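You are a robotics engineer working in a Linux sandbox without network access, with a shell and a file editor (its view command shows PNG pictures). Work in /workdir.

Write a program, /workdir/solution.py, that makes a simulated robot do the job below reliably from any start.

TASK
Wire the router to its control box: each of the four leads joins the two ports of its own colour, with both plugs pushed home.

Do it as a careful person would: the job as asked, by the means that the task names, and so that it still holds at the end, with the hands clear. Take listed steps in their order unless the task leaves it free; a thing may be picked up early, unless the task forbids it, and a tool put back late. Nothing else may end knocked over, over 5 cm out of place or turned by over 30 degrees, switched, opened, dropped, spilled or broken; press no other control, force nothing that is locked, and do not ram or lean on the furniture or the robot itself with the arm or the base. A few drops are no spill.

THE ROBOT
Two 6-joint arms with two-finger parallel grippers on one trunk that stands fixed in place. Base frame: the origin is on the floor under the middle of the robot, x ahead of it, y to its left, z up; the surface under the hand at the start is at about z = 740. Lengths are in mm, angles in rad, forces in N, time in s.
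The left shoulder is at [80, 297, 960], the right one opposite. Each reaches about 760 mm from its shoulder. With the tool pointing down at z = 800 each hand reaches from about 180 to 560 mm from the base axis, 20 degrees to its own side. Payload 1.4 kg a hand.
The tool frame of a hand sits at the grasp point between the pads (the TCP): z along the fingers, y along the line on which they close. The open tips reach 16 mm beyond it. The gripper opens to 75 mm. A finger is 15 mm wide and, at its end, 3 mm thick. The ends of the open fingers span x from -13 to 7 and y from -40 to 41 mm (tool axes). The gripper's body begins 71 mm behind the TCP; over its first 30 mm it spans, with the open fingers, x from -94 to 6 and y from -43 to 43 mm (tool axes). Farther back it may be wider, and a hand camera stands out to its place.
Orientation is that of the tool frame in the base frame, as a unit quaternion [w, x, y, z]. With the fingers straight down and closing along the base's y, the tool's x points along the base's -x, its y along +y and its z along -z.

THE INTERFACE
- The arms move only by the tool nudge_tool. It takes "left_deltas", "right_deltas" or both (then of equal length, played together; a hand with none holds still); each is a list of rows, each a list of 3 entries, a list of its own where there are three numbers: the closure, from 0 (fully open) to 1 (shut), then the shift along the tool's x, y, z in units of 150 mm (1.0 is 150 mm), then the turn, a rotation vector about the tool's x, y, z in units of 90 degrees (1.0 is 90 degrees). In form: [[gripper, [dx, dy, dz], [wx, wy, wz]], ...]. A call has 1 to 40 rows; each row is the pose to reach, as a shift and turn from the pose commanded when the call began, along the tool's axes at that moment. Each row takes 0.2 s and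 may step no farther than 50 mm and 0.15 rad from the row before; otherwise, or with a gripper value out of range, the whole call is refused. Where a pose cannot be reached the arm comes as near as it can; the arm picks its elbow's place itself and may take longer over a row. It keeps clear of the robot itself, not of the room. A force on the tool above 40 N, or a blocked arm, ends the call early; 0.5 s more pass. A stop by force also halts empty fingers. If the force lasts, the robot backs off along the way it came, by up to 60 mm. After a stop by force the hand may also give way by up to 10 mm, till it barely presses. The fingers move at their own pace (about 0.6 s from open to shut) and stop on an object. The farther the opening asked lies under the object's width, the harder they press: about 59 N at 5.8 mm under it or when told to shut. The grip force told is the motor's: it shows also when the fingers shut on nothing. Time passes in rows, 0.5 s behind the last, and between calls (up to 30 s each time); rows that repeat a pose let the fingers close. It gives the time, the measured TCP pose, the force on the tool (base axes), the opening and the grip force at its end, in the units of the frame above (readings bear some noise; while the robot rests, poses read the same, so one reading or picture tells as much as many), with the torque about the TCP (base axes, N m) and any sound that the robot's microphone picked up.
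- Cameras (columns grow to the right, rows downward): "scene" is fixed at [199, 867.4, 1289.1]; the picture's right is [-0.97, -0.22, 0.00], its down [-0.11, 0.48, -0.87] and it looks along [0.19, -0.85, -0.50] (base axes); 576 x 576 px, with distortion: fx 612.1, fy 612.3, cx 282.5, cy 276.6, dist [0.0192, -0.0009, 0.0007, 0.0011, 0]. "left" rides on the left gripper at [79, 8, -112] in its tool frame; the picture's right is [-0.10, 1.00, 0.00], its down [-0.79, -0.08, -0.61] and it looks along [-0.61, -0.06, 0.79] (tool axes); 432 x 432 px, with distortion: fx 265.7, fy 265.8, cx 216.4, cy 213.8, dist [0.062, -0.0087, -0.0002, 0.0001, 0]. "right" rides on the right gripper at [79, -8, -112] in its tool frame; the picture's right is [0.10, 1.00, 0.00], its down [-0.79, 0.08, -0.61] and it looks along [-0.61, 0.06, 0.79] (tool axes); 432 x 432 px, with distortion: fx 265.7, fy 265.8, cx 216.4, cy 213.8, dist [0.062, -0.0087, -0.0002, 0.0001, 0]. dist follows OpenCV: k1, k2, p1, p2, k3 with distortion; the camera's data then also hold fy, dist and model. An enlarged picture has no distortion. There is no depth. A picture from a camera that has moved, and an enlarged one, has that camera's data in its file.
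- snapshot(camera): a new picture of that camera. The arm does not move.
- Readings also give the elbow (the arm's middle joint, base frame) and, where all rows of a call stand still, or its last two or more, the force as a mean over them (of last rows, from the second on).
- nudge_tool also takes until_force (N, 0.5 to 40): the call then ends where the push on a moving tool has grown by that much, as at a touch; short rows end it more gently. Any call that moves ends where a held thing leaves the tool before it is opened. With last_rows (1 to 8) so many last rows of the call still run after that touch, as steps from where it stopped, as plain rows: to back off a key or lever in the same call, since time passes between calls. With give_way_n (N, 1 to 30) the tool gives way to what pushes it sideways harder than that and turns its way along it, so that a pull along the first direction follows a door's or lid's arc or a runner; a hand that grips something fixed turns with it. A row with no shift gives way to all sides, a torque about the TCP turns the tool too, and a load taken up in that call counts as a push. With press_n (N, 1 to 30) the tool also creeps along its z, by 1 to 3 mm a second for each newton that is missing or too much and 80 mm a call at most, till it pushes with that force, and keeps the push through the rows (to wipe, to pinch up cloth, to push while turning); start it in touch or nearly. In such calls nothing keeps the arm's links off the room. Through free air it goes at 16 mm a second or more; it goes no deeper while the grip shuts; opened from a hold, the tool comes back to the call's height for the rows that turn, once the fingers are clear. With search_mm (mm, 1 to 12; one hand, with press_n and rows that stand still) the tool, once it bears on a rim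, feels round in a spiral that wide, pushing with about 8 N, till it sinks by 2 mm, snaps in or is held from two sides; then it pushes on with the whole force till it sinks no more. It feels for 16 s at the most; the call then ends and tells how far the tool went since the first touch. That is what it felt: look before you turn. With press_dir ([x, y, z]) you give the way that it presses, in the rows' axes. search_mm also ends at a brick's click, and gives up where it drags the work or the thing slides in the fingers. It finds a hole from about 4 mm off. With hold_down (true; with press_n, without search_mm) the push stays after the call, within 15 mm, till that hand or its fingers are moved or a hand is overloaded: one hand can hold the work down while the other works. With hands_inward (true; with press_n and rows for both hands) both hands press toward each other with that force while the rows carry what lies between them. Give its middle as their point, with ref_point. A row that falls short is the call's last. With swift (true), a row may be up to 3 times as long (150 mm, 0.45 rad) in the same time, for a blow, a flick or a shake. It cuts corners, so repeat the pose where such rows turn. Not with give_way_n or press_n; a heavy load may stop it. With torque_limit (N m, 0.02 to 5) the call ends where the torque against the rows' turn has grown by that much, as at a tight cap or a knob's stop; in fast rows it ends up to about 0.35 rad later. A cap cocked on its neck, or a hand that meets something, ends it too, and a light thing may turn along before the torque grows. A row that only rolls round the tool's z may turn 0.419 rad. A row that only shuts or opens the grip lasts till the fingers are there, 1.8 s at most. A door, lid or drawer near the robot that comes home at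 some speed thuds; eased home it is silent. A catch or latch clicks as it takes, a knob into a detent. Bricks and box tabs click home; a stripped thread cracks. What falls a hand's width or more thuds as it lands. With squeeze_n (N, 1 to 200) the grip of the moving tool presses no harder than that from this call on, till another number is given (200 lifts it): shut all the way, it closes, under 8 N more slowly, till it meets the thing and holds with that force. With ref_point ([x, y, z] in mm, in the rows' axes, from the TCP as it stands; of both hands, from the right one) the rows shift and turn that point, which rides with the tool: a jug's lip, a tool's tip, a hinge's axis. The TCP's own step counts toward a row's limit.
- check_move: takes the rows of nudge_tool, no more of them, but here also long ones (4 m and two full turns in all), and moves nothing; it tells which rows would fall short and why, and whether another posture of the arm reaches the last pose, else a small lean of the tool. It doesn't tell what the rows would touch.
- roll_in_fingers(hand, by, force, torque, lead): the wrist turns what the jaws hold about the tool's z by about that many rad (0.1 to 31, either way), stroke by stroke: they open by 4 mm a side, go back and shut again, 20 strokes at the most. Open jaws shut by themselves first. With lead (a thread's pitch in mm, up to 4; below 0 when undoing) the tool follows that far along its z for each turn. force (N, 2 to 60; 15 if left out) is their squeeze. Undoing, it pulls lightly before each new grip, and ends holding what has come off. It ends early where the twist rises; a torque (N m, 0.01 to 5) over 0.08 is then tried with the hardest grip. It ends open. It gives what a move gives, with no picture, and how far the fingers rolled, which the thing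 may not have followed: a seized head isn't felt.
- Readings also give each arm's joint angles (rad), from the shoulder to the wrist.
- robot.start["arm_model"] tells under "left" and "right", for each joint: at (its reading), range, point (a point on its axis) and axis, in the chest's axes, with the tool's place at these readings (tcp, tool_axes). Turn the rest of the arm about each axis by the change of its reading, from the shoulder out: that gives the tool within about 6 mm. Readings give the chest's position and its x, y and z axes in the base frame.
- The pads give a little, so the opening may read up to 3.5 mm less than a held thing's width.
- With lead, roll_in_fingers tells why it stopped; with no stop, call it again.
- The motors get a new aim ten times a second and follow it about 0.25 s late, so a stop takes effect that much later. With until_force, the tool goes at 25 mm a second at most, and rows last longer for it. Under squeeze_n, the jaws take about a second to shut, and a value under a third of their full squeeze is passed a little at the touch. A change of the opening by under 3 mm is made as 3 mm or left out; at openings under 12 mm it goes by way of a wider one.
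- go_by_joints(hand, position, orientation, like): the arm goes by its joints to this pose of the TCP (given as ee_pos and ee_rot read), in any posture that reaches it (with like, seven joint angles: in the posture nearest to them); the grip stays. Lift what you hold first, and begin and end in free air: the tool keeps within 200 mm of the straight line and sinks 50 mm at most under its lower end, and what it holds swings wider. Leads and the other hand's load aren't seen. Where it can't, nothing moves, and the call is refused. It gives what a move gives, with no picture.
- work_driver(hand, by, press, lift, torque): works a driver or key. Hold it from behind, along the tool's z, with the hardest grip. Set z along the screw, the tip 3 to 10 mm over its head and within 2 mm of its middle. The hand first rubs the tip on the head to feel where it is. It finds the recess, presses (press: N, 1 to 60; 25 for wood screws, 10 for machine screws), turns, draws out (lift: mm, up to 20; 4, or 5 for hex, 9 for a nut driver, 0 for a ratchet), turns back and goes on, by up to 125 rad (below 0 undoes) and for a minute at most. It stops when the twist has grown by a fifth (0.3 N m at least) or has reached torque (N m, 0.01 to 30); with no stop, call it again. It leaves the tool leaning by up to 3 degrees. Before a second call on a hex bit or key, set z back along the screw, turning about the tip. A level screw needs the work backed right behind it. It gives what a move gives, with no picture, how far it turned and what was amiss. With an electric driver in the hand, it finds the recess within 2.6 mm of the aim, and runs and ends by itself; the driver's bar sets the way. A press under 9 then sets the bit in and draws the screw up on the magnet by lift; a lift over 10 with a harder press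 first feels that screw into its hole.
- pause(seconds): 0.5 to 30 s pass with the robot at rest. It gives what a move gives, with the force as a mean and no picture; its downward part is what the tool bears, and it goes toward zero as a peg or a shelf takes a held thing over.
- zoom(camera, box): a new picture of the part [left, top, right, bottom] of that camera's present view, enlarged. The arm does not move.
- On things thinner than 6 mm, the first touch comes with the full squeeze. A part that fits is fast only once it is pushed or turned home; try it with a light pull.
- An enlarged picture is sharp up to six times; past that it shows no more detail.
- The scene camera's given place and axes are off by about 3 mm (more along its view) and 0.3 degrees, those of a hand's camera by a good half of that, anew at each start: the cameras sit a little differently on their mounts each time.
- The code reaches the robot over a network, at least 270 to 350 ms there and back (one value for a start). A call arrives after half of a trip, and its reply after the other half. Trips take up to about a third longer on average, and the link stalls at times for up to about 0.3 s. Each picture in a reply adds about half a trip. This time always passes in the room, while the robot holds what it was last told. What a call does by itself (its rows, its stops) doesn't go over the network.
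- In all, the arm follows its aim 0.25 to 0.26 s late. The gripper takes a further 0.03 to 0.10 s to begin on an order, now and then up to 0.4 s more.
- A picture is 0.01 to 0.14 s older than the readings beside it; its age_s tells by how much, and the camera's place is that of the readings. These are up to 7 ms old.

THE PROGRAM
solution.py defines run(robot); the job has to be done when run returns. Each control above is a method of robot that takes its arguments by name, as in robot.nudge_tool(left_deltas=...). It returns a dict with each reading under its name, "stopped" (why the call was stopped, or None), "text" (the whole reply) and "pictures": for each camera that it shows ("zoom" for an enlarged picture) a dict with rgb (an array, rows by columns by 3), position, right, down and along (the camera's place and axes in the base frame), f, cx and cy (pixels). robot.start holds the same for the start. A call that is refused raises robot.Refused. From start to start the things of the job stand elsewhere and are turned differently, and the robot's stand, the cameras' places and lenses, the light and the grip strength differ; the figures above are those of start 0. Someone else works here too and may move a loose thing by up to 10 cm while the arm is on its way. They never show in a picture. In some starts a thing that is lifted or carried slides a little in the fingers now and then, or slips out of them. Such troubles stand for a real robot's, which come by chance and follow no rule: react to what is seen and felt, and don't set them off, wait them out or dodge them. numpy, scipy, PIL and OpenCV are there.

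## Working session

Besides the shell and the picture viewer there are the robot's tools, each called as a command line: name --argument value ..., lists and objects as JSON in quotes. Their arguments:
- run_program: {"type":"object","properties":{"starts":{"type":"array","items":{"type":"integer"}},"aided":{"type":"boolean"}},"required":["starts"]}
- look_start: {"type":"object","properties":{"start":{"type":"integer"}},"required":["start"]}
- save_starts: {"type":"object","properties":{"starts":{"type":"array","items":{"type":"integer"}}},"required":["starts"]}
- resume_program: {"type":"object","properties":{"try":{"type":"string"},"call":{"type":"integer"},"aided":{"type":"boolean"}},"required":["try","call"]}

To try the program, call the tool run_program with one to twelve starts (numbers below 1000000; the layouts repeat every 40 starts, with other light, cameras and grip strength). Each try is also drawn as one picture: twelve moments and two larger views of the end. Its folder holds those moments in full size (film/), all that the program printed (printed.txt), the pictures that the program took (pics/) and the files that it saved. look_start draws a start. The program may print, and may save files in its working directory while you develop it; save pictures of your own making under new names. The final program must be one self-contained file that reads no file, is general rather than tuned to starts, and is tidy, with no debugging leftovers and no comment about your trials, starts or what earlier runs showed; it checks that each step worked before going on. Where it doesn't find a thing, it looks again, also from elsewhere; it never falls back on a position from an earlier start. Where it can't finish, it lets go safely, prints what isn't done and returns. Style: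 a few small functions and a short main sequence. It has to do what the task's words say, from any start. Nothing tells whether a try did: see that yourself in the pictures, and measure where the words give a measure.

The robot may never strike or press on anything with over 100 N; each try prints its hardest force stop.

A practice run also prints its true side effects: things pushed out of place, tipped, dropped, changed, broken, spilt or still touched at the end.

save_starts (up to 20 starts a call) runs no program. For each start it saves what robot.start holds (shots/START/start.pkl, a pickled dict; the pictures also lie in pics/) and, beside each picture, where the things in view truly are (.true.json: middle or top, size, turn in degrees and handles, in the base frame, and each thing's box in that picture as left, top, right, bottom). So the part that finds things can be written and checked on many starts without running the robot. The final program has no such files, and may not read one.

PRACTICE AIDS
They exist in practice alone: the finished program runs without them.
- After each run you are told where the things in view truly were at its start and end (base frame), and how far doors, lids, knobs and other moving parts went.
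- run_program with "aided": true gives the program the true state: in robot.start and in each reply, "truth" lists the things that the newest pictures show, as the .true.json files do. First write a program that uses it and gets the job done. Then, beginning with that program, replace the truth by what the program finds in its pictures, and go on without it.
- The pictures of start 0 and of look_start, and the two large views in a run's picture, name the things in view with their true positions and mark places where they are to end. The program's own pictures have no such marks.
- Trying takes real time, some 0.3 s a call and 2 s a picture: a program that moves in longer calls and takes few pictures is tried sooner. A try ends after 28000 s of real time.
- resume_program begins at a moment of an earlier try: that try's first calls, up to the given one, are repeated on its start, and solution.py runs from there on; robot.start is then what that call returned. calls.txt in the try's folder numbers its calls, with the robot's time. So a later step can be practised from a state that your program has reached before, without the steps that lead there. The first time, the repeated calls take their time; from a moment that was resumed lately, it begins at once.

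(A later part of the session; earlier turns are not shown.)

View /workdir/runs/002_start1/pics/000_scene.png

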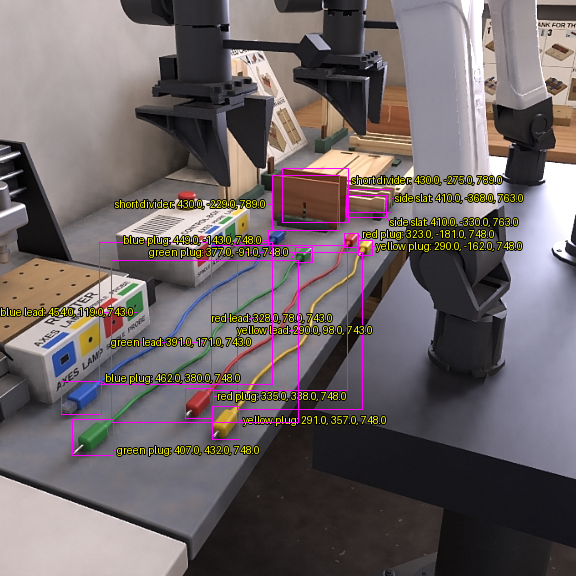

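```bash
cd /workdir; mkdir -p tmp; cat > tmp/mont.py <<'E'
import pickle, numpy as np, cv2
from PIL import Image
for cam,sz,n,c in (('scene',576,6,3),('left',432,12,4),('right',432,12,4)):
  for g in range(0,24,n):
    ims=[pickle.load(open(f'shots/{i}/start.pkl','rb'))['pictures'][cam]['rgb'] for i in range(g,g+n)]
    rows=[np.hstack(ims[k:k+c]) for k in range(0,n,c)]
    Image.fromarray(np.vstack(rows)).save(f'tmp/m_{cam}_{g}.png')
E
python3 tmp/mont.py; python3 - <<'E'
import json,pickle
for i in range(40):
    s=pickle.load(open(f'/workdir/shots/{i}/start.pkl','rb'))
    t=json.load(open(f'/workdir/shots/{i}/pics/000_scene.true.json'))['things']
    print(i,s['pictures']['scene']['position'],s['pictures']['scene']['f'],s['left_ee_pos'],s['right_ee_pos'],s['chest position'])
    print('    ',[(x['name'][0],x['centre'],x['yaw']) for x in t if 'plug' in x['name']])
    print('    ',set(x['name'] for x in t if 'plug' not in x['name'] and 'lead' not in x['name']))
E
```

```text
0 [ 199.   867.4 1289.1] 612.1 [305.5, 252.9, 994.1] [294.7, -407.4, 992.1] [-0.1, 0.1, 959.8]
     [('y', [346.0, 326.0, 748.0], 3.0), ('y', [347.0, -193.0, 748.0], 178.0), ('r', [347.0, 423.0, 748.0], 2.0), ('r', [372.0, -92.0, 748.0], 178.0), ('g', [412.0, 398.0, 748.0], 0.0), ('g', [414.0, -126.0, 748.0], -180.0), ('b', [494.0, 429.0, 748.0], -1.0), ('b', [484.0, -93.0, 748.0], 179.0)]
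     {'side slat', 'short divider'}
1 [  11.8  851.2 1198.7] 650.3 [329.4, 220.8, 995.0] [267.2, -51.7, 995.5] [-0.1, 0.2, 960.1]
     [('y', [291.0, 357.0, 748.0], 0.0), ('y', [290.0, -162.0, 748.0], 180.0), ('r', [335.0, 338.0, 748.0], -1.0), ('r', [323.0, -181.0, 748.0], 179.0), ('g', [407.0, 432.0, 748.0], -3.0), ('g', [377.0, -91.0, 748.0], 177.0), ('b', [462.0, 380.0, 748.0], -1.0), ('b', [449.0, -143.0, 748.0], 179.0)]
     {'side slat', 'short divider'}
2 [  90.5 1210.4 1216. ] 792.9 [240.7, 125.8, 1032.9] [261.7, -83.9, 994.7] [0.0, -0.1, 960.1]
     [('y', [282.0, 391.0, 748.0], 0.0), ('y', [318.0, -125.0, 748.0], -165.0), ('r', [326.0, 288.0, 748.0], -5.0), ('r', [283.0, -230.0, 748.0], 175.0), ('g', [358.0, 360.0, 748.0], 1.0), ('g', [366.0, -163.0, 748.0], -179.0), ('b', [462.0, 329.0, 748.0], -4.0), ('b', [429.0, -193.0, 748.0], 176.0)]
     {'side slat', 'short divider'}
3 [ 200.2  983.8 1104. ] 677.4 [191.5, 519.4, 993.0] [303.9, -381.6, 992.1] [-0.1, 0.1, 960.0]
     [('y', [319.0, 334.0, 748.0], 18.0), ('y', [372.0, -173.0, 748.0], -179.0), ('r', [365.0, 501.0, 748.0], -1.0), ('r', [445.0, 0.0, 751.0], -146.0), ('g', [451.0, 453.0, 748.0], -2.0), ('g', [435.0, -71.0, 748.0], 178.0), ('b', [505.0, 391.0, 748.0], 3.0), ('b', [531.0, -131.0, 748.0], -177.0)]
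     {'side slat', 'handle bar'}
4 [ 207.   698.7 1349.6] 612.1 [262.8, 77.8, 995.5] [281.0, -178.8, 1022.7] [-0.1, 0.2, 960.2]
     [('y', [333.0, 249.0, 748.0], 2.0), ('y', [350.0, -270.0, 748.0], -178.0), ('r', [391.0, 236.0, 748.0], 1.0), ('r', [397.0, -283.0, 748.0], -179.0), ('g', [431.0, 281.0, 748.0], 2.0), ('g', [449.0, -243.0, 748.0], -178.0), ('b', [505.0, 201.0, 748.0], 2.0), ('b', [526.0, -322.0, 748.0], -178.0)]
     {'side slat', 'short divider'}
5 [ 273.2 -724.2 1164.2] 630.1 [235.4, 494.2, 992.0] [264.7, -66.0, 995.1] [-0.1, 0.0, 959.9]
     [('y', [382.0, 286.0, 758.0], -16.0), ('y', [314.0, -226.0, 748.0], -177.0), ('r', [299.0, 361.0, 748.0], 6.0), ('r', [319.0, -152.0, 748.0], -178.0), ('g', [379.0, 325.0, 748.0], 0.0), ('g', [372.0, -199.0, 748.0], 179.0), ('b', [424.0, 294.0, 748.0], 0.0), ('b', [427.0, -229.0, 748.0], -180.0)]
     {'side slat', 'short divider'}
6 [  59.1  858.8 1111.4] 683.4 [294.0, 163.6, 994.4] [261.2, -85.3, 994.8] [-0.1, 0.1, 959.8]
     [('y', [288.0, 401.0, 748.0], 0.0), ('y', [290.0, -118.0, 748.0], -180.0), ('r', [328.0, 373.0, 748.0], 1.0), ('r', [342.0, -146.0, 748.0], -179.0), ('g', [372.0, 295.0, 748.0], 2.0), ('g', [386.0, -229.0, 748.0], -178.0), ('b', [436.0, 318.0, 748.0], 1.0), ('b', [449.0, -205.0, 748.0], -179.0)]
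     {'side slat', 'short divider'}
7 [ 136.8 -337.6 2104.1] 792.9 [276.6, 325.5, 993.9] [397.4, -296.8, 884.0] [-0.1, -0.1, 959.8]
     [('y', [281.0, 379.0, 748.0], 5.0), ('y', [323.0, -138.0, 748.0], -175.0), ('r', [308.0, 464.0, 748.0], 5.0), ('r', [354.0, -54.0, 748.0], -175.0), ('g', [402.0, 420.0, 748.0], -1.0), ('g', [396.0, -104.0, 748.0], 179.0), ('b', [461.0, 501.0, 748.0], -2.0), ('b', [445.0, -21.0, 748.0], 178.0)]
     {'side slat', 'short divider'}
8 [ 154.4  831.4 1140.5] 712.9 [308.6, 124.0, 995.5] [299.2, -145.9, 995.6] [0.1, -0.2, 959.9]
     [('y', [304.0, 302.0, 748.0], -1.0), ('y', [291.0, -218.0, 748.0], 179.0), ('r', [337.0, 303.0, 748.0], 0.0), ('r', [336.0, -217.0, 748.0], 180.0), ('g', [388.0, 294.0, 748.0], 3.0), ('g', [415.0, -229.0, 748.0], -177.0), ('b', [460.0, 326.0, 748.0], -1.0), ('b', [451.0, -197.0, 748.0], 179.0)]
     {'end panel', 'side slat', 'short divider'}
9 [ 230.1  843.1 1128.2] 668.8 [308.0, 128.7, 996.3] [307.1, -130.6, 995.1] [0.0, -0.2, 959.9]
     [('y', [355.0, 349.0, 748.0], 0.0), ('y', [351.0, -170.0, 748.0], 180.0), ('r', [397.0, 354.0, 748.0], -2.0), ('r', [397.0, -163.0, 748.0], -176.0), ('g', [436.0, 248.0, 748.0], -9.0), ('g', [358.0, -265.0, 748.0], 162.0), ('b', [483.0, 304.0, 748.0], 3.0), ('b', [513.0, -218.0, 748.0], -177.0)]
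     {'side slat', 'short divider'}
10 [ 130.9  847.2 1260.9] 647.6 [298.0, 146.4, 1020.2] [257.3, -84.3, 995.2] [-0.0, 0.0, 960.0]
     [('y', [331.0, 285.0, 748.0], 0.0), ('y', [335.0, -234.0, 748.0], -180.0), ('r', [389.0, 402.0, 748.0], -1.0), ('r', [380.0, -117.0, 748.0], 179.0), ('g', [435.0, 300.0, 748.0], -4.0), ('g', [395.0, -222.0, 748.0], 176.0), ('b', [538.0, 396.0, 748.0], -6.0), ('b', [487.0, -124.0, 748.0], 174.0)]
     {'side slat', 'short divider'}
11 [ 156.8  892.5 1206.6] 788.9 [338.2, 283.2, 995.5] [297.4, -400.5, 991.1] [0.1, -0.0, 960.0]
     [('y', [283.0, 346.0, 748.0], 2.0), ('y', [304.0, -173.0, 748.0], -178.0), ('r', [325.0, 438.0, 748.0], 2.0), ('r', [346.0, -81.0, 748.0], -178.0), ('g', [385.0, 429.0, 748.0], 2.0), ('g', [401.0, -95.0, 748.0], -178.0), ('b', [428.0, 378.0, 748.0], 3.0), ('b', [459.0, -145.0, 748.0], -177.0)]
     {'side slat', 'short divider'}
12 [ 184.1  876.  1152.8] 651.7 [288.2, 167.5, 993.9] [287.5, -428.7, 992.1] [0.1, 0.1, 960.0]
     [('y', [311.0, 367.0, 748.0], -3.0), ('y', [282.0, -151.0, 748.0], 177.0), ('r', [351.0, 401.0, 748.0], 0.0), ('r', [377.0, -114.0, 748.0], -162.0), ('g', [394.0, 330.0, 748.0], -6.0), ('g', [344.0, -190.0, 748.0], -178.0), ('b', [433.0, 325.0, 748.0], 3.0), ('b', [460.0, -197.0, 748.0], -177.0)]
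     {'side slat', 'short divider'}
13 [ 129.5  889.9 1060.7] 724.3 [300.0, 154.2, 996.2] [268.5, -39.9, 995.6] [-0.1, -0.1, 960.0]
     [('y', [290.0, 279.0, 749.0], 25.0), ('y', [298.0, -231.0, 748.0], 177.0), ('r', [322.0, 399.0, 748.0], 9.0), ('r', [336.0, -115.0, 748.0], -179.0), ('g', [381.0, 324.0, 748.0], 1.0), ('g', [387.0, -200.0, 748.0], -179.0), ('b', [421.0, 378.0, 748.0], 1.0), ('b', [430.0, -145.0, 748.0], -179.0)]
     {'side slat', 'short divider'}
14 [ -51.8  764.5 1294.1] 728.1 [288.6, 269.1, 994.8] [295.4, -407.2, 992.8] [0.1, -0.2, 960.0]
     [('y', [363.0, 447.0, 748.0], -1.0), ('y', [353.0, -73.0, 748.0], 179.0), ('r', [396.0, 370.0, 748.0], -1.0), ('r', [386.0, -150.0, 748.0], 179.0), ('g', [443.0, 418.0, 748.0], -2.0), ('g', [424.0, -105.0, 748.0], 178.0), ('b', [497.0, 401.0, 748.0], -2.0), ('b', [481.0, -122.0, 748.0], 178.0)]
     {'side slat', 'short divider'}
15 [ -65.6  787.4 1185.3] 714.7 [259.5, 469.5, 993.0] [303.7, -138.3, 994.9] [-0.1, 0.0, 960.0]
     [('y', [350.0, 289.0, 748.0], -2.0), ('y', [336.0, -230.0, 748.0], 178.0), ('r', [394.0, 341.0, 748.0], 0.0), ('r', [396.0, -178.0, 748.0], -178.0), ('g', [458.0, 300.0, 748.0], -2.0), ('g', [449.0, -222.0, 748.0], 172.0), ('b', [500.0, 240.0, 748.0], -11.0), ('b', [401.0, -270.0, 748.0], 172.0)]
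     {'side slat', 'short divider'}
16 [ 169.1 -695.8 1196.9] 660.7 [294.1, 157.3, 994.3] [258.0, -87.9, 994.6] [0.0, 0.0, 959.9]
     [('y', [294.0, 302.0, 748.0], -1.0), ('y', [289.0, -217.0, 748.0], 179.0), ('r', [328.0, 388.0, 748.0], -1.0), ('r', [323.0, -131.0, 748.0], 179.0), ('g', [368.0, 303.0, 748.0], -3.0), ('g', [339.0, -221.0, 748.0], 177.0), ('b', [437.0, 379.0, 748.0], 3.0), ('b', [461.0, -144.0, 748.0], -177.0)]
     {'side slat', 'short divider'}
17 [ -97.9  843.  1076.3] 744.0 [266.2, 293.4, 994.0] [271.1, 6.7, 995.8] [0.0, 0.1, 960.0]
     [('y', [329.0, 451.0, 748.0], 2.0), ('y', [351.0, -68.0, 748.0], -178.0), ('r', [373.0, 461.0, 748.0], 3.0), ('r', [401.0, -58.0, 748.0], -177.0), ('g', [428.0, 483.0, 748.0], 1.0), ('g', [439.0, -41.0, 748.0], -179.0), ('b', [478.0, 411.0, 748.0], 2.0), ('b', [499.0, -112.0, 748.0], -178.0)]
     {'side slat', 'short divider'}
18 [ 145.3 -642.4 1213.1] 651.0 [296.4, 361.9, 994.0] [269.9, 10.9, 997.3] [-0.1, 0.0, 959.9]
     [('y', [281.0, 348.0, 748.0], 0.0), ('y', [280.0, -172.0, 748.0], 180.0), ('r', [346.0, 438.0, 748.0], 1.0), ('r', [354.0, -81.0, 748.0], -179.0), ('g', [388.0, 461.0, 748.0], 2.0), ('g', [407.0, -62.0, 748.0], -178.0), ('b', [468.0, 505.0, 748.0], -1.0), ('b', [457.0, -17.0, 748.0], 179.0)]
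     {'side slat', 'short divider'}
19 [  92.8  826.8 1205.4] 654.7 [285.4, 176.2, 1030.9] [266.6, -66.6, 1023.0] [0.1, -0.0, 960.2]
     [('y', [294.0, 331.0, 748.0], -2.0), ('y', [277.0, -188.0, 748.0], 178.0), ('r', [342.0, 378.0, 748.0], 1.0), ('r', [354.0, -142.0, 748.0], -179.0), ('g', [388.0, 356.0, 748.0], 0.0), ('g', [388.0, -168.0, 748.0], -180.0), ('b', [432.0, 314.0, 748.0], 0.0), ('b', [430.0, -209.0, 748.0], 180.0)]
     {'side slat', 'short divider'}
20 [ -53.3 1595.  1434.6] 792.9 [319.5, 236.2, 994.3] [267.4, -52.1, 995.4] [-0.2, 0.0, 960.0]
     [('y', [288.0, 384.0, 748.0], 0.0), ('y', [287.0, -135.0, 748.0], 180.0), ('r', [348.0, 447.0, 748.0], -2.0), ('r', [333.0, -72.0, 748.0], 178.0), ('g', [411.0, 436.0, 748.0], 0.0), ('g', [412.0, -88.0, 748.0], -180.0), ('b', [454.0, 431.0, 748.0], 1.0), ('b', [461.0, -92.0, 748.0], -179.0)]
     {'side slat', 'short divider'}
21 [ 183.8  886.6 1146.5] 792.9 [329.3, 221.6, 994.8] [266.1, -59.1, 995.3] [-0.0, -0.0, 959.8]
     [('y', [284.0, 296.0, 748.0], 2.0), ('y', [318.0, -219.0, 748.0], -176.0), ('r', [307.0, 391.0, 748.0], 1.0), ('r', [319.0, -123.0, 748.0], -176.0), ('g', [401.0, 292.0, 748.0], 5.0), ('g', [451.0, -223.0, 748.0], -176.0), ('b', [426.0, 371.0, 748.0], -3.0), ('b', [424.0, -147.0, 748.0], -170.0)]
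     {'side slat', 'short divider'}
22 [ 115.6 -633.3 1191. ] 674.5 [305.4, 253.7, 1030.3] [269.6, -14.5, 996.5] [0.0, -0.1, 959.9]
     [('y', [346.0, 400.0, 748.0], 0.0), ('y', [343.0, -119.0, 748.0], 180.0), ('r', [395.0, 420.0, 748.0], 0.0), ('r', [395.0, -100.0, 748.0], -180.0), ('g', [450.0, 335.0, 748.0], -8.0), ('g', [379.0, -184.0, 748.0], 173.0), ('b', [479.0, 452.0, 748.0], 2.0), ('b', [498.0, -70.0, 748.0], -178.0)]
     {'side slat', 'short divider'}
23 [ -80.4 1110.4 1264.1] 792.9 [308.1, 127.7, 996.0] [255.6, -90.6, 995.1] [-0.0, 0.1, 960.1]
     [('y', [297.0, 260.0, 749.0], 8.0), ('y', [307.0, -257.0, 748.0], -179.0), ('r', [305.0, 349.0, 748.0], 5.0), ('r', [341.0, -167.0, 748.0], -176.0), ('g', [394.0, 260.0, 748.0], 2.0), ('g', [416.0, -264.0, 748.0], -178.0), ('b', [449.0, 262.0, 748.0], 1.0), ('b', [457.0, -261.0, 748.0], -179.0)]
     {'side slat', 'short divider'}
24 [ -57.3  746.6 1216.3] 633.2 [293.0, 159.8, 995.3] [286.3, -428.0, 992.1] [-0.1, 0.1, 960.1]
     [('y', [319.0, 298.0, 748.0], -13.0), ('y', [302.0, -221.0, 748.0], 178.0), ('r', [333.0, 373.0, 748.0], 1.0), ('r', [342.0, -147.0, 748.0], -179.0), ('g', [389.0, 349.0, 748.0], -1.0), ('g', [376.0, -175.0, 748.0], 179.0), ('b', [443.0, 340.0, 748.0], 2.0), ('b', [463.0, -182.0, 748.0], -178.0)]
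     {'side slat', 'short divider'}
25 [  40.3  798.6 1278.9] 679.8 [280.6, 179.5, 994.7] [264.5, -60.0, 995.5] [0.1, 0.0, 960.0]
     [('y', [276.0, 236.0, 748.0], 4.0), ('y', [312.0, -282.0, 748.0], -176.0), ('r', [425.0, 395.0, 748.0], -5.0), ('r', [449.0, -118.0, 748.0], -172.0), ('g', [321.0, 316.0, 748.0], 3.0), ('g', [348.0, -207.0, 748.0], -177.0), ('b', [395.0, 328.0, 748.0], 6.0), ('b', [445.0, -192.0, 748.0], -176.0)]
     {'side slat', 'short divider'}
26 [ 205.9  843.7 1351.3] 773.3 [316.1, 238.4, 1025.6] [257.2, -91.0, 1020.1] [-0.1, 0.0, 960.1]
     [('y', [304.0, 388.0, 748.0], 0.0), ('y', [306.0, -132.0, 748.0], -180.0), ('r', [332.0, 304.0, 748.0], 0.0), ('r', [333.0, -215.0, 748.0], -180.0), ('g', [366.0, 364.0, 748.0], 2.0), ('g', [382.0, -159.0, 748.0], -178.0), ('b', [487.0, 405.0, 748.0], -4.0), ('b', [449.0, -117.0, 748.0], 176.0)]
     {'side slat', 'short divider'}
27 [   4.2  820.4 1208.3] 737.8 [276.4, 443.0, 1017.9] [290.6, -161.0, 994.3] [-0.1, -0.1, 960.0]
     [('y', [318.0, 198.0, 748.0], -4.0), ('y', [287.0, -320.0, 748.0], 177.0), ('r', [339.0, 268.0, 748.0], -2.0), ('r', [320.0, -251.0, 748.0], 178.0), ('g', [373.0, 206.0, 748.0], 2.0), ('g', [392.0, -318.0, 748.0], -178.0), ('b', [463.0, 262.0, 748.0], -1.0), ('b', [455.0, -261.0, 748.0], 179.0)]
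     {'end panel', 'side slat', 'short divider'}
28 [  62.8  749.8 1107.5] 718.7 [261.4, 73.3, 996.4] [300.5, -154.6, 997.9] [-0.0, -0.0, 959.9]
     [('y', [329.0, 279.0, 748.0], 1.0), ('y', [337.0, -240.0, 748.0], -179.0), ('r', [399.0, 305.0, 748.0], -1.0), ('r', [387.0, -215.0, 748.0], 179.0), ('g', [440.0, 298.0, 748.0], 0.0), ('g', [444.0, -226.0, 748.0], -180.0), ('b', [502.0, 286.0, 748.0], -1.0), ('b', [490.0, -237.0, 748.0], 179.0)]
     {'side slat', 'short divider'}
29 [  59.6  838.7 1111.8] 698.9 [321.4, 230.6, 994.2] [261.7, -77.4, 995.4] [-0.1, -0.0, 960.0]
     [('y', [278.0, 361.0, 748.0], 2.0), ('y', [294.0, -158.0, 748.0], -178.0), ('r', [339.0, 321.0, 748.0], 1.0), ('r', [347.0, -199.0, 748.0], -179.0), ('g', [375.0, 377.0, 748.0], 1.0), ('g', [387.0, -147.0, 748.0], -179.0), ('b', [429.0, 333.0, 748.0], 1.0), ('b', [437.0, -190.0, 748.0], -179.0)]
     {'side slat', 'short divider'}
30 [ 232.6  993.7 1178.4] 669.4 [196.0, 524.3, 990.7] [268.2, -32.1, 996.0] [0.1, -0.1, 960.0]
     [('y', [322.0, 334.0, 748.0], 5.0), ('y', [363.0, -185.0, 748.0], -177.0), ('r', [329.0, 482.0, 748.0], 6.0), ('r', [380.0, -35.0, 748.0], -174.0), ('g', [428.0, 440.0, 748.0], 0.0), ('g', [432.0, -84.0, 748.0], -180.0), ('b', [482.0, 445.0, 748.0], 2.0), ('b', [498.0, -78.0, 748.0], -178.0)]
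     {'side slat', 'short divider'}
31 [  47.4  727.7 1133.4] 638.9 [263.4, 71.6, 994.9] [303.1, -146.8, 997.1] [0.1, 0.0, 960.1]
     [('y', [287.0, 245.0, 748.0], -1.0), ('y', [281.0, -274.0, 748.0], 179.0), ('r', [333.0, 245.0, 748.0], -2.0), ('r', [318.0, -274.0, 748.0], 178.0), ('g', [377.0, 256.0, 748.0], 3.0), ('g', [400.0, -267.0, 748.0], -177.0), ('b', [440.0, 260.0, 748.0], 0.0), ('b', [439.0, -263.0, 748.0], 180.0)]
     {'end panel', 'side slat', 'short divider'}
32 [ 179.7 -824.3 1117.8] 653.5 [258.4, 469.7, 992.3] [261.3, -84.6, 1017.8] [0.2, -0.0, 960.0]
     [('y', [275.0, 183.0, 748.0], 1.0), ('y', [285.0, -336.0, 748.0], -179.0), ('r', [337.0, 285.0, 748.0], -4.0), ('r', [300.0, -233.0, 748.0], 176.0), ('g', [393.0, 284.0, 748.0], -1.0), ('g', [385.0, -240.0, 748.0], 179.0), ('b', [462.0, 258.0, 748.0], -1.0), ('b', [455.0, -265.0, 748.0], 179.0)]
     {'short divider'}
33 [ -14.3  915.5 1129.2] 773.9 [288.1, 272.5, 994.5] [270.7, -17.9, 996.0] [0.1, 0.1, 959.8]
     [('y', [295.0, 408.0, 748.0], -1.0), ('y', [309.0, -112.0, 748.0], -179.0), ('r', [309.0, 483.0, 748.0], 3.0), ('r', [335.0, -36.0, 748.0], -177.0), ('g', [471.0, 470.0, 748.0], -10.0), ('g', [381.0, -46.0, 748.0], 170.0), ('b', [442.0, 389.0, 748.0], 6.0), ('b', [464.0, -131.0, 748.0], -176.0)]
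     {'side slat', 'short divider'}
34 [ 177.3  841.9 1080.1] 684.1 [292.5, 162.1, 995.1] [264.1, -62.9, 995.7] [-0.1, 0.0, 959.9]
     [('y', [332.0, 270.0, 748.0], -3.0), ('y', [380.0, -237.0, 748.0], 168.0), ('r', [396.0, 256.0, 748.0], 4.0), ('r', [331.0, -259.0, 748.0], 173.0), ('g', [440.0, 307.0, 748.0], -1.0), ('g', [433.0, -217.0, 748.0], 179.0), ('b', [484.0, 341.0, 748.0], 4.0), ('b', [518.0, -181.0, 748.0], -176.0)]
     {'side slat', 'short divider'}
35 [ 128.   897.1 1081.3] 747.0 [290.2, 161.5, 995.1] [285.5, -427.8, 991.6] [0.0, 0.0, 960.1]
     [('y', [304.0, 369.0, 748.0], 1.0), ('y', [313.0, -151.0, 748.0], -179.0), ('r', [342.0, 381.0, 748.0], 0.0), ('r', [346.0, -138.0, 748.0], -180.0), ('g', [416.0, 375.0, 748.0], -3.0), ('g', [391.0, -148.0, 748.0], 177.0), ('b', [464.0, 399.0, 748.0], -2.0), ('b', [441.0, -124.0, 748.0], 178.0)]
     {'side slat', 'short divider'}
36 [ 153.2 -740.2 1129.2] 657.3 [292.0, 158.8, 995.0] [264.6, -69.5, 1018.6] [-0.2, 0.2, 960.0]
     [('y', [290.0, 394.0, 748.0], 0.0), ('y', [285.0, -126.0, 748.0], 177.0), ('r', [354.0, 364.0, 748.0], -3.0), ('r', [327.0, -154.0, 748.0], 177.0), ('g', [324.0, 269.0, 748.0], -3.0), ('g', [298.0, -255.0, 748.0], 174.0), ('b', [433.0, 361.0, 748.0], 4.0), ('b', [466.0, -161.0, 748.0], -176.0)]
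     {'side slat', 'short divider'}
37 [ 178.9  816.6 1109.3] 696.4 [306.2, 128.8, 995.2] [298.4, -146.7, 1028.0] [-0.2, -0.2, 960.0]
     [('y', [272.0, 174.0, 748.0], -5.0), ('y', [326.0, -335.0, 748.0], -175.0), ('r', [279.0, 280.0, 748.0], 5.0), ('r', [332.0, -233.0, 748.0], -161.0), ('g', [385.0, 322.0, 748.0], 2.0), ('g', [402.0, -202.0, 748.0], -178.0), ('b', [433.0, 256.0, 748.0], 4.0), ('b', [468.0, -265.0, 748.0], -176.0)]
     {'end panel', 'side slat', 'short divider'}
38 [ 225.3  947.8 1121. ] 702.9 [278.0, 185.7, 1023.4] [267.4, -37.3, 995.9] [-0.1, -0.2, 960.0]
     [('y', [289.0, 375.0, 748.0], 0.0), ('y', [286.0, -144.0, 748.0], 180.0), ('r', [338.0, 421.0, 748.0], 1.0), ('r', [344.0, -98.0, 748.0], -179.0), ('g', [409.0, 355.0, 748.0], 1.0), ('g', [422.0, -169.0, 748.0], -178.0), ('b', [443.0, 435.0, 748.0], -1.0), ('b', [433.0, -88.0, 748.0], 174.0)]
     {'side slat', 'short divider'}
39 [ 282.5  665.9 1648.5] 575.1 [192.2, 517.4, 991.1] [269.9, -33.0, 995.2] [0.0, 0.1, 960.1]
     [('y', [353.0, 366.0, 748.0], -1.0), ('y', [342.0, -154.0, 748.0], 179.0), ('r', [375.0, 506.0, 748.0], 0.0), ('r', [377.0, -14.0, 748.0], -180.0), ('g', [427.0, 455.0, 748.0], 3.0), ('g', [457.0, -68.0, 748.0], -177.0), ('b', [512.0, 504.0, 748.0], 0.0), ('b', [511.0, -19.0, 748.0], 180.0)]
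     {'side slat', 'short divider'}
```

View /workdir/tmp/m_scene_0.png

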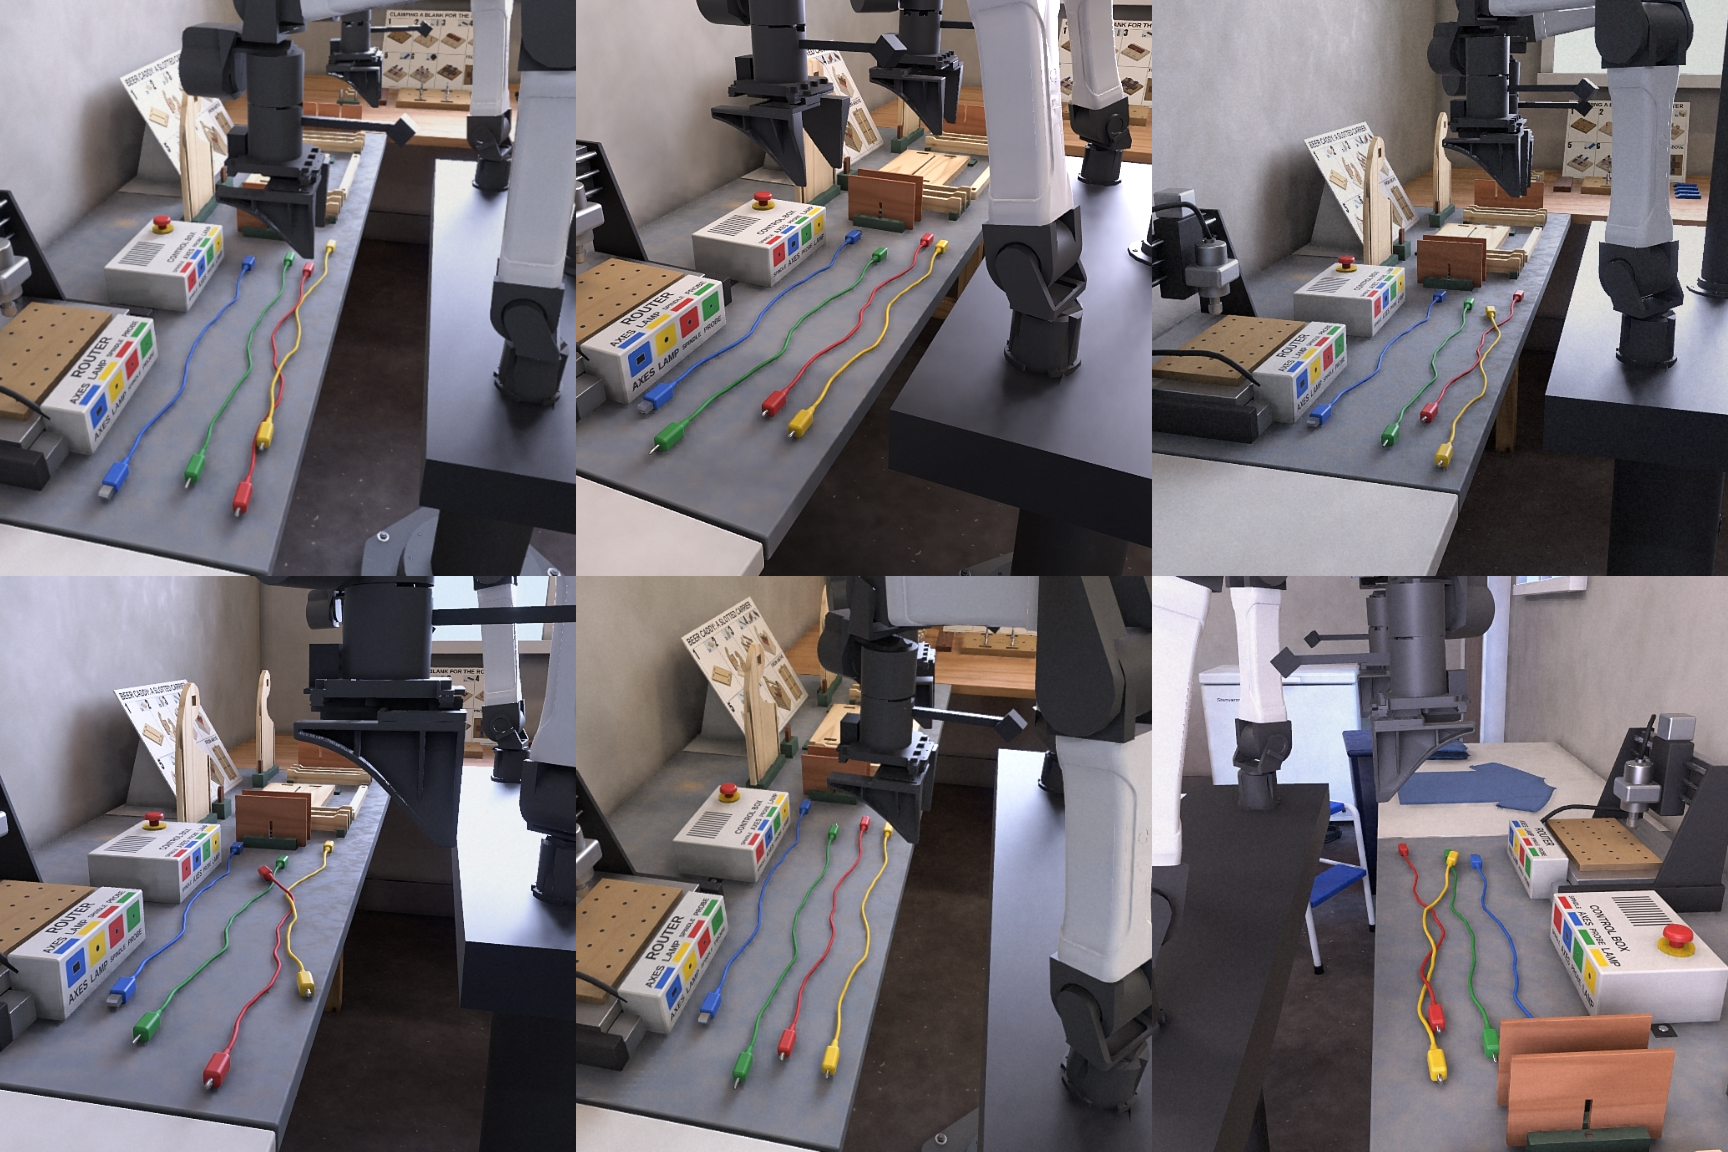

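View /workdir/tmp/m_left_0.png

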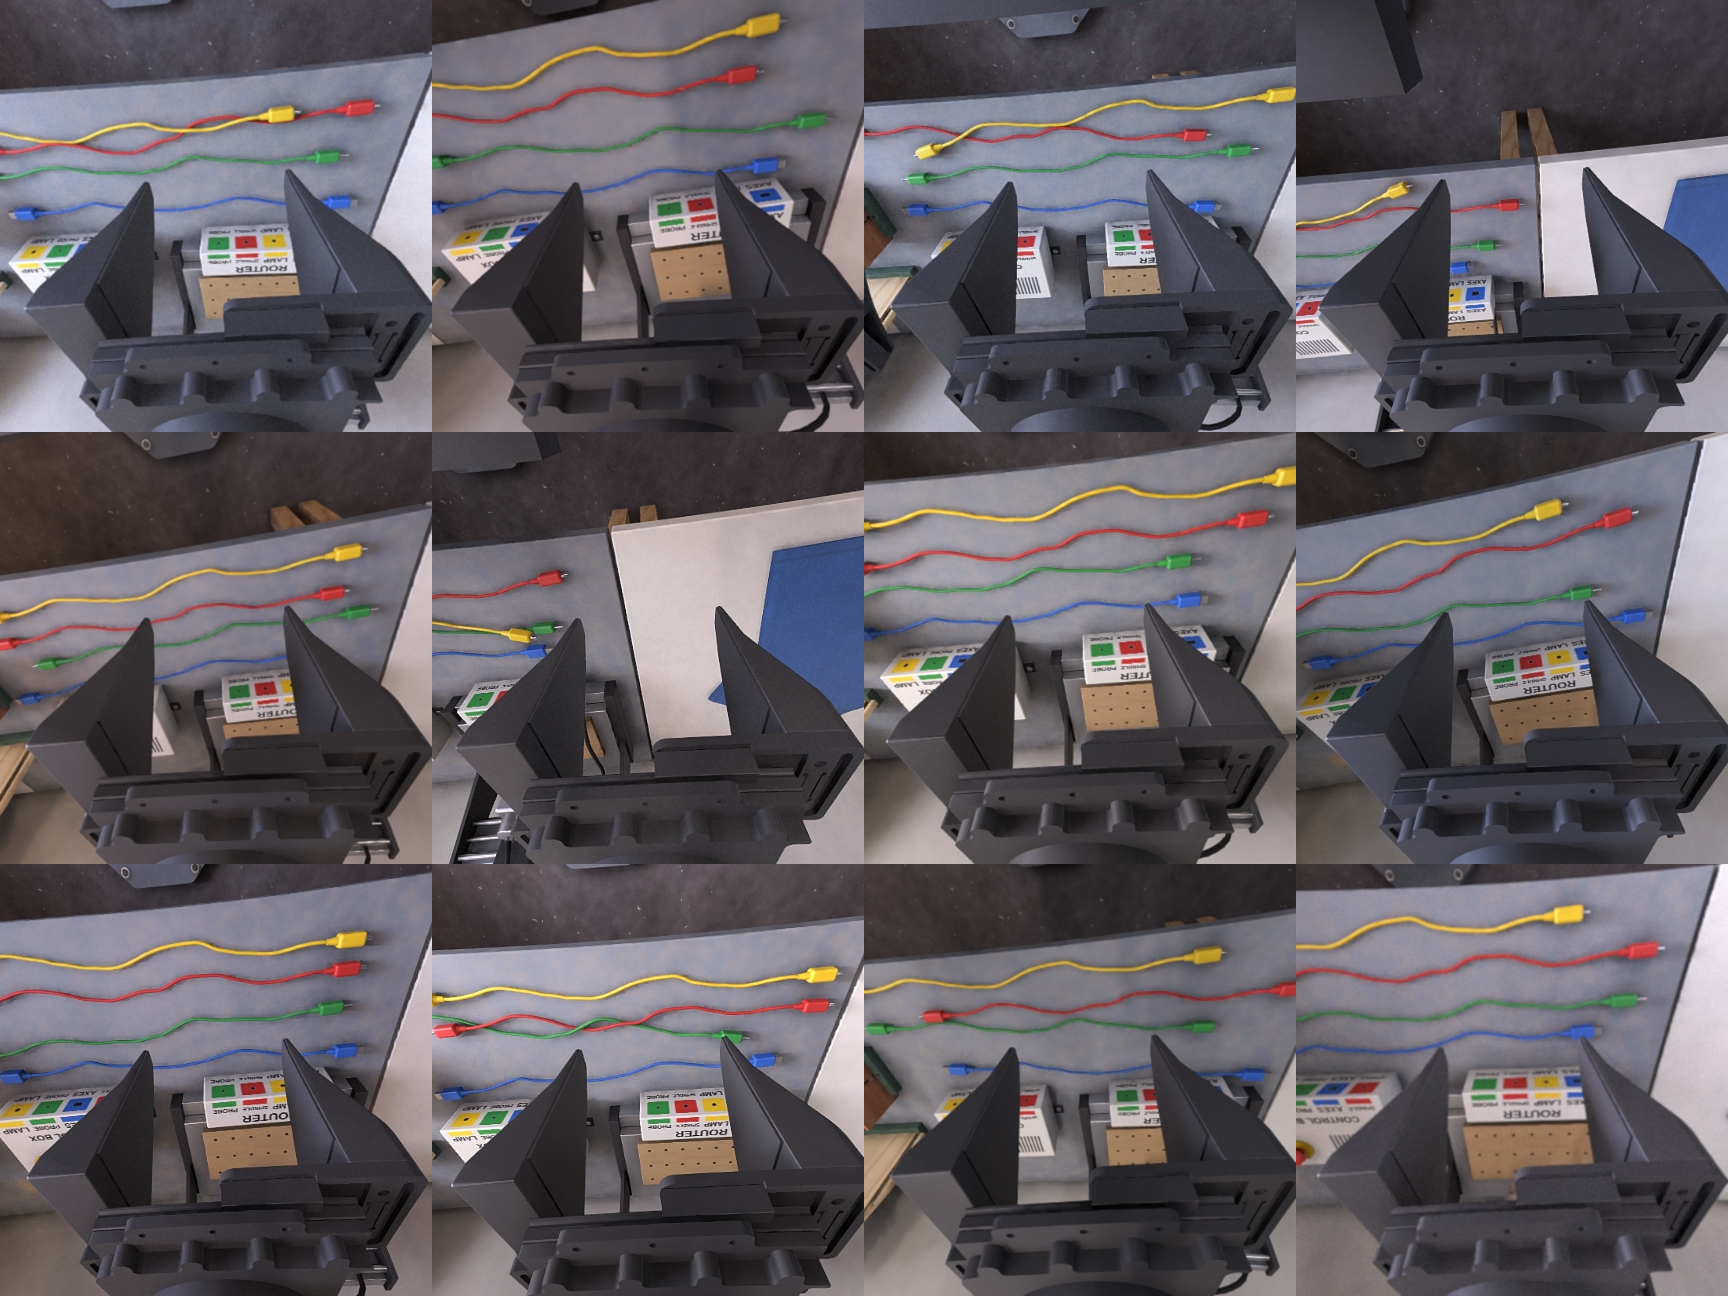

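```bash
cd /workdir; cat > tmp/kin.py <<'E'
import numpy as np, pickle
from scipy.spatial.transform import Rotation as Rot
from scipy.optimize import least_squares
class Kin:
    def __init__(s,start,side):
        m=start['arm_model'][side]
        s.at=np.array(m['at']);s.rng=np.array(m['range']);s.pt=np.array(m['point']);s.ax=np.array(m['axis'])
        s.tcp=np.array(m['tcp']);s.R0=np.array(m['tool_axes']).T
        s.o=np.array(start['chest position']);s.idx=[0,1,3,4,5,6]
    def fk(s,q,pts=False):
        R=np.eye(3);t=np.zeros(3);P=[]
        for i in s.idx:
            P.append(R@s.pt[i]+t+s.o)
            r=Rot.from_rotvec(s.ax[i]/np.linalg.norm(s.ax[i])*(q[i]-s.at[i])).as_matrix()
            t=t+R@(s.pt[i]-r@s.pt[i]);R=R@r
        if pts: return np.array(P)
        return R@s.tcp+t+s.o,R@s.R0
    def ik(s,p,R,q0=None):
        q0=s.at.copy() if q0 is None else q0.copy()
        def f(x):
            q=q0.copy();q[s.idx]=x;a,B=s.fk(q)
            return np.r_[a-p,200*Rot.from_matrix(B@R.T).as_rotvec()]
        lo,hi=s.rng[s.idx].T
        r=least_squares(f,np.clip(q0[s.idx],lo+1e-3,hi-1e-3),bounds=(lo,hi))
        q=q0.copy();q[s.idx]=r.x
        return q,np.linalg.norm(r.fun)
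def tool(yaw,tilt):
    R0=np.diag([-1.,1,-1])
    return Rot.from_euler('z',yaw,degrees=True).as_matrix()@Rot.from_euler('y',-tilt,degrees=True).as_matrix()@R0
if __name__=='__main__':
    st=pickle.load(open('/workdir/shots/0/start.pkl','rb'))
    np.set_printoptions(precision=2,suppress=True,linewidth=150)
    L=Kin(st,'left');Rr=Kin(st,'right')
    print(tool(0,30))
    for tilt in (0,15,30,45):
        print('tilt',tilt)
        for p in ([280,180,748],[280,500,748],[510,500,748],[520,200,748],[400,350,748]):
            q,e=L.ik(np.array(p,float),tool(90,tilt));print(' L grasp',p,q,round(e,1))
        for p in ([280,-330,748],[280,-20,748],[510,-20,748],[530,-320,748],[400,-150,748]):
            q,e=Rr.ik(np.array(p,float),tool(-90,tilt));print(' R grasp',p,q,round(e,1))
        for p in ([480,150,775],[560,400,775],[560,150,775]):
            q,e=L.ik(np.array(p,float),tool(0,tilt));print(' L ins',p,q,round(e,1))
        for p in ([480,-150,775],[560,100,775],[480,100,775]):
            q,e=Rr.ik(np.array(p,float),tool(0,tilt));print(' R ins',p,q,round(e,1))
E
python3 tmp/kin.py
```

```text
[[-0.87  0.    0.5 ]
 [ 0.    1.    0.  ]
 [-0.5   0.   -0.87]]
tilt 0
 L grasp [280, 180, 748] [0.33 0.35 0.   2.52 0.27 1.57 1.9 ] 0.0
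 L grasp [280, 500, 748] [-0.84  0.58  0.    2.09  0.47  1.57  0.73] 0.0
 L grasp [510, 500, 748] [-0.5   1.22  0.    0.85  1.08  1.57  1.07] 0.0
 L grasp [520, 200, 748] [0.12 0.99 0.   1.31 0.85 1.57 1.69] 0.0
 L grasp [400, 350, 748] [-0.27  0.64  0.    1.97  0.52  1.57  1.3 ] 0.0
 R grasp [280, -330, 748] [-0.33  0.34  0.    2.53  0.27  1.57  1.25] 0.0
 R grasp [280, -20, 748] [0.69 0.6  0.   2.09 0.46 1.48 2.06] 49.3
 R grasp [510, -20, 748] [0.48 1.19 0.   0.89 1.05 1.57 2.05] 0.0
 R grasp [530, -320, 748] [-0.14  1.03  0.    1.22  0.89  1.57  1.44] 0.0
 R grasp [400, -150, 748] [0.3  0.65 0.   1.96 0.53 1.57 1.87] 0.0
 L ins [480, 150, 775] [0.31 1.04 0.   1.08 1.02 1.57 0.31] 0.0
 L ins [560, 400, 775] [-0.18  1.46  0.    0.24  1.39  1.57 -0.18] 12.8
 L ins [560, 150, 775] [0.27 1.46 0.   0.24 1.36 1.57 0.27] 20.0
 R ins [480, -150, 775] [0.31 1.04 0.   1.08 1.02 1.57 0.31] 0.0
 R ins [560, 100, 775] [0.63 1.48 0.   0.24 1.08 1.57 0.67] 89.9
 R ins [480, 100, 775] [0.71 1.47 0.   0.24 1.24 1.57 0.73] 50.3
tilt 15
 L grasp [280, 180, 748] [0.49 0.39 0.   2.41 0.47 1.79 2.06] 3.5
 L grasp [280, 500, 748] [-0.74  0.45  0.    2.3   0.21  1.76  0.82] 0.0
 L grasp [510, 500, 748] [-0.42  1.06  0.    1.13  0.84  1.81  1.14] 0.0
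 L grasp [520, 200, 748] [0.22 1.02 0.   1.21 0.96 1.83 1.79] 0.0
 L grasp [400, 350, 748] [-0.14  0.6   0.    2.03  0.47  1.83  1.42] 0.0
 R grasp [280, -330, 748] [-0.13  0.29  0.    2.58  0.24  1.83  1.43] 0.0
 R grasp [280, -20, 748] [0.75 0.67 0.   1.91 0.71 1.64 2.06] 66.2
 R grasp [510, -20, 748] [0.54 1.51 0.   0.24 1.51 1.78 2.06] 14.5
 R grasp [530, -320, 748] [-0.04  1.    0.    1.26  0.87  1.83  1.53] 0.0
 R grasp [400, -150, 748] [0.42 0.7  0.   1.83 0.71 1.81 2.  ] 0.0
 L ins [480, 150, 775] [0.34 0.8  0.   1.54 0.56 1.66 0.33] 0.0
 L ins [560, 400, 775] [-0.2   1.05  0.    1.05  0.78  1.52 -0.19] 0.0
 L ins [560, 150, 775] [0.29 1.12 0.   0.92 0.85 1.65 0.28] 0.0
 R ins [480, -150, 775] [0.34 0.8  0.   1.54 0.56 1.66 0.33] 0.0
 R ins [560, 100, 775] [0.67 1.48 0.   0.24 0.99 1.73 0.65] 57.9
 R ins [480, 100, 775] [0.76 1.46 0.   0.24 1.17 1.75 0.74] 20.5
tilt 30
 L grasp [280, 180, 748] [0.54 0.48 0.   2.28 0.62 1.95 2.06] 29.2
 L grasp [280, 500, 748] [-0.61  0.39  0.    2.47 -0.04  1.99  0.89] 0.0
 L grasp [510, 500, 748] [-0.33  0.98  0.    1.32  0.65  2.06  1.19] 0.0
 L grasp [520, 200, 748] [0.31 1.13 0.   1.04 1.15 2.07 1.92] 0.0
 L grasp [400, 350, 748] [-0.01  0.61  0.    2.04  0.48  2.09  1.55] 0.0
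 R grasp [280, -330, 748] [0.07 0.32 0.   2.56 0.29 2.09 1.65] 0.0
 R grasp [280, -20, 748] [0.8  0.78 0.   1.71 0.93 1.8  2.06] 85.8
 R grasp [510, -20, 748] [0.59 1.5  0.   0.27 1.54 1.97 2.06] 39.3
 R grasp [530, -320, 748] [0.05 1.02 0.   1.23 0.91 2.09 1.63] 0.0
 R grasp [400, -150, 748] [0.49 0.8  0.   1.68 0.9  2.   2.06] 14.0
 L ins [480, 150, 775] [0.38 0.64 0.   1.88 0.13 1.76 0.33] 0.0
 L ins [560, 400, 775] [-0.22  0.83  0.    1.53  0.26  1.46 -0.19] 0.0
 L ins [560, 150, 775] [0.32 0.88 0.   1.44 0.32 1.73 0.28] 0.0
 R ins [480, -150, 775] [0.38 0.64 0.   1.88 0.13 1.76 0.33] 0.0
 R ins [560, 100, 775] [0.72 1.49 0.   0.24 0.89 1.9  0.63] 26.9
 R ins [480, 100, 775] [0.82 1.25 0.   0.69 0.83 1.94 0.75] 0.0
tilt 45
 L grasp [280, 180, 748] [0.59 0.58 0.   2.17 0.75 2.1  2.06] 56.4
 L grasp [280, 500, 748] [-0.48  0.42  0.    2.6  -0.31  2.25  0.94] 0.0
 L grasp [510, 500, 748] [-0.25  0.97  0.    1.44  0.5   2.33  1.23] 0.0
 L grasp [520, 200, 748] [0.38 1.31 0.   0.75 1.43 2.28 2.06] 4.2
 L grasp [400, 350, 748] [0.11 0.69 0.   1.99 0.56 2.35 1.72] 0.0
 R grasp [280, -330, 748] [0.25 0.46 0.   2.48 0.45 2.33 1.92] 0.0
 R grasp [280, -20, 748] [0.86 0.91 0.   1.5  1.15 1.93 2.06] 107.3
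 R grasp [510, -20, 748] [0.64 1.49 0.   0.33 1.54 2.16 2.06] 66.3
 R grasp [530, -320, 748] [0.14 1.11 0.   1.14 1.03 2.35 1.77] 0.0
 R grasp [400, -150, 748] [0.54 0.9  0.   1.55 1.04 2.17 2.06] 39.4
 L ins [480, 150, 775] [ 0.42  0.58  0.    2.16 -0.34  1.87  0.31] 0.0
 L ins [560, 400, 775] [-0.24  0.73  0.    1.87 -0.23  1.4  -0.17] 0.0
 L ins [560, 150, 775] [ 0.35  0.77  0.    1.79 -0.17  1.81  0.25] 0.0
 R ins [480, -150, 775] [ 0.42  0.58  0.    2.16 -0.34  1.86  0.31] 0.0
 R ins [560, 100, 775] [0.77 1.41 0.   0.48 0.63 2.08 0.6 ] 0.0
 R ins [480, 100, 775] [0.88 1.06 0.   1.17 0.34 2.14 0.7 ] 0.0
```

```bash
cd /workdir; cat > solution.py <<'E'
import numpy as np, time, pickle
from scipy.spatial.transform import Rotation as Rot
def tool(yaw,tilt):
    return Rot.from_euler('z',yaw,degrees=True).as_matrix()@Rot.from_euler('y',-tilt,degrees=True).as_matrix()@np.diag([-1.,1,-1])
def quat(R):
    q=Rot.from_matrix(R).as_quat(); return [q[3],q[0],q[1],q[2]]
def mat(q): return Rot.from_quat([q[1],q[2],q[3],q[0]]).as_matrix()
class Arm:
    def __init__(s,robot,side):
        s.r=robot;s.side=side;s.p=np.array(robot.start[side+'_ee_pos']);s.R=mat(robot.start[side+'_ee_rot']);s.g=0
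    def go(s,p,R,g=None,**k):
        p=np.array(p,float)
        if g is not None: s.g=g
        d=s.R.T@(p-s.p);w=Rot.from_matrix(s.R.T@R).as_rotvec()
        n=int(max(np.linalg.norm(d)/30,np.linalg.norm(w)/.1))+1
        rows=[[s.g,list(d*i/n/150),list(w*i/n/(np.pi/2))] for i in range(1,n+1)]
        r=s.r.nudge_tool(**{s.side+'_deltas':rows},**k)
        s.p,s.R=p,R
        print('---go',p,list(r.keys()),list(r['pictures'].keys()));print(r['text'])
        return r
def run(robot):
    print([a for a in dir(robot) if not a.startswith('__')])
    L=Arm(robot,'left');R=Arm(robot,'right')
    L.go([460,300,830],tool(0,30))
    r=robot.snapshot(camera='left');print(r['text'],r.keys())
    r=robot.zoom(camera='left',box=[140,100,290,250]);print(r['text'],{k:(v if k!='rgb' else v.shape) for k,v in r['pictures']['zoom'].items()})
    R.go([460,0,830],tool(0,30))
    r=robot.snapshot(camera='right')
    r=robot.zoom(camera='right',box=[140,100,290,250])
    r=robot.snapshot(camera='scene')
    r=robot.zoom(camera='scene',box=[40,300,190,450])
    r=robot.zoom(camera='scene',box=[80,440,176,536])
    r=robot.zoom(camera='scene',box=[180,430,276,526])
    print(robot.check_move(left_deltas=[[0,[0,0,1.0],[0,0,0]],[0,[0,0,3.0],[0,0,0]]]))
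    R.go([400,-200,900],tool(0,30))
    L.go([494,380,830],tool(90,30))
    r=robot.snapshot(camera='left')
    r=robot.zoom(camera='left',box=[160,60,280,180])
    r=robot.pause(seconds=1);print(r['text'])
E
```

```text
(no output)
```

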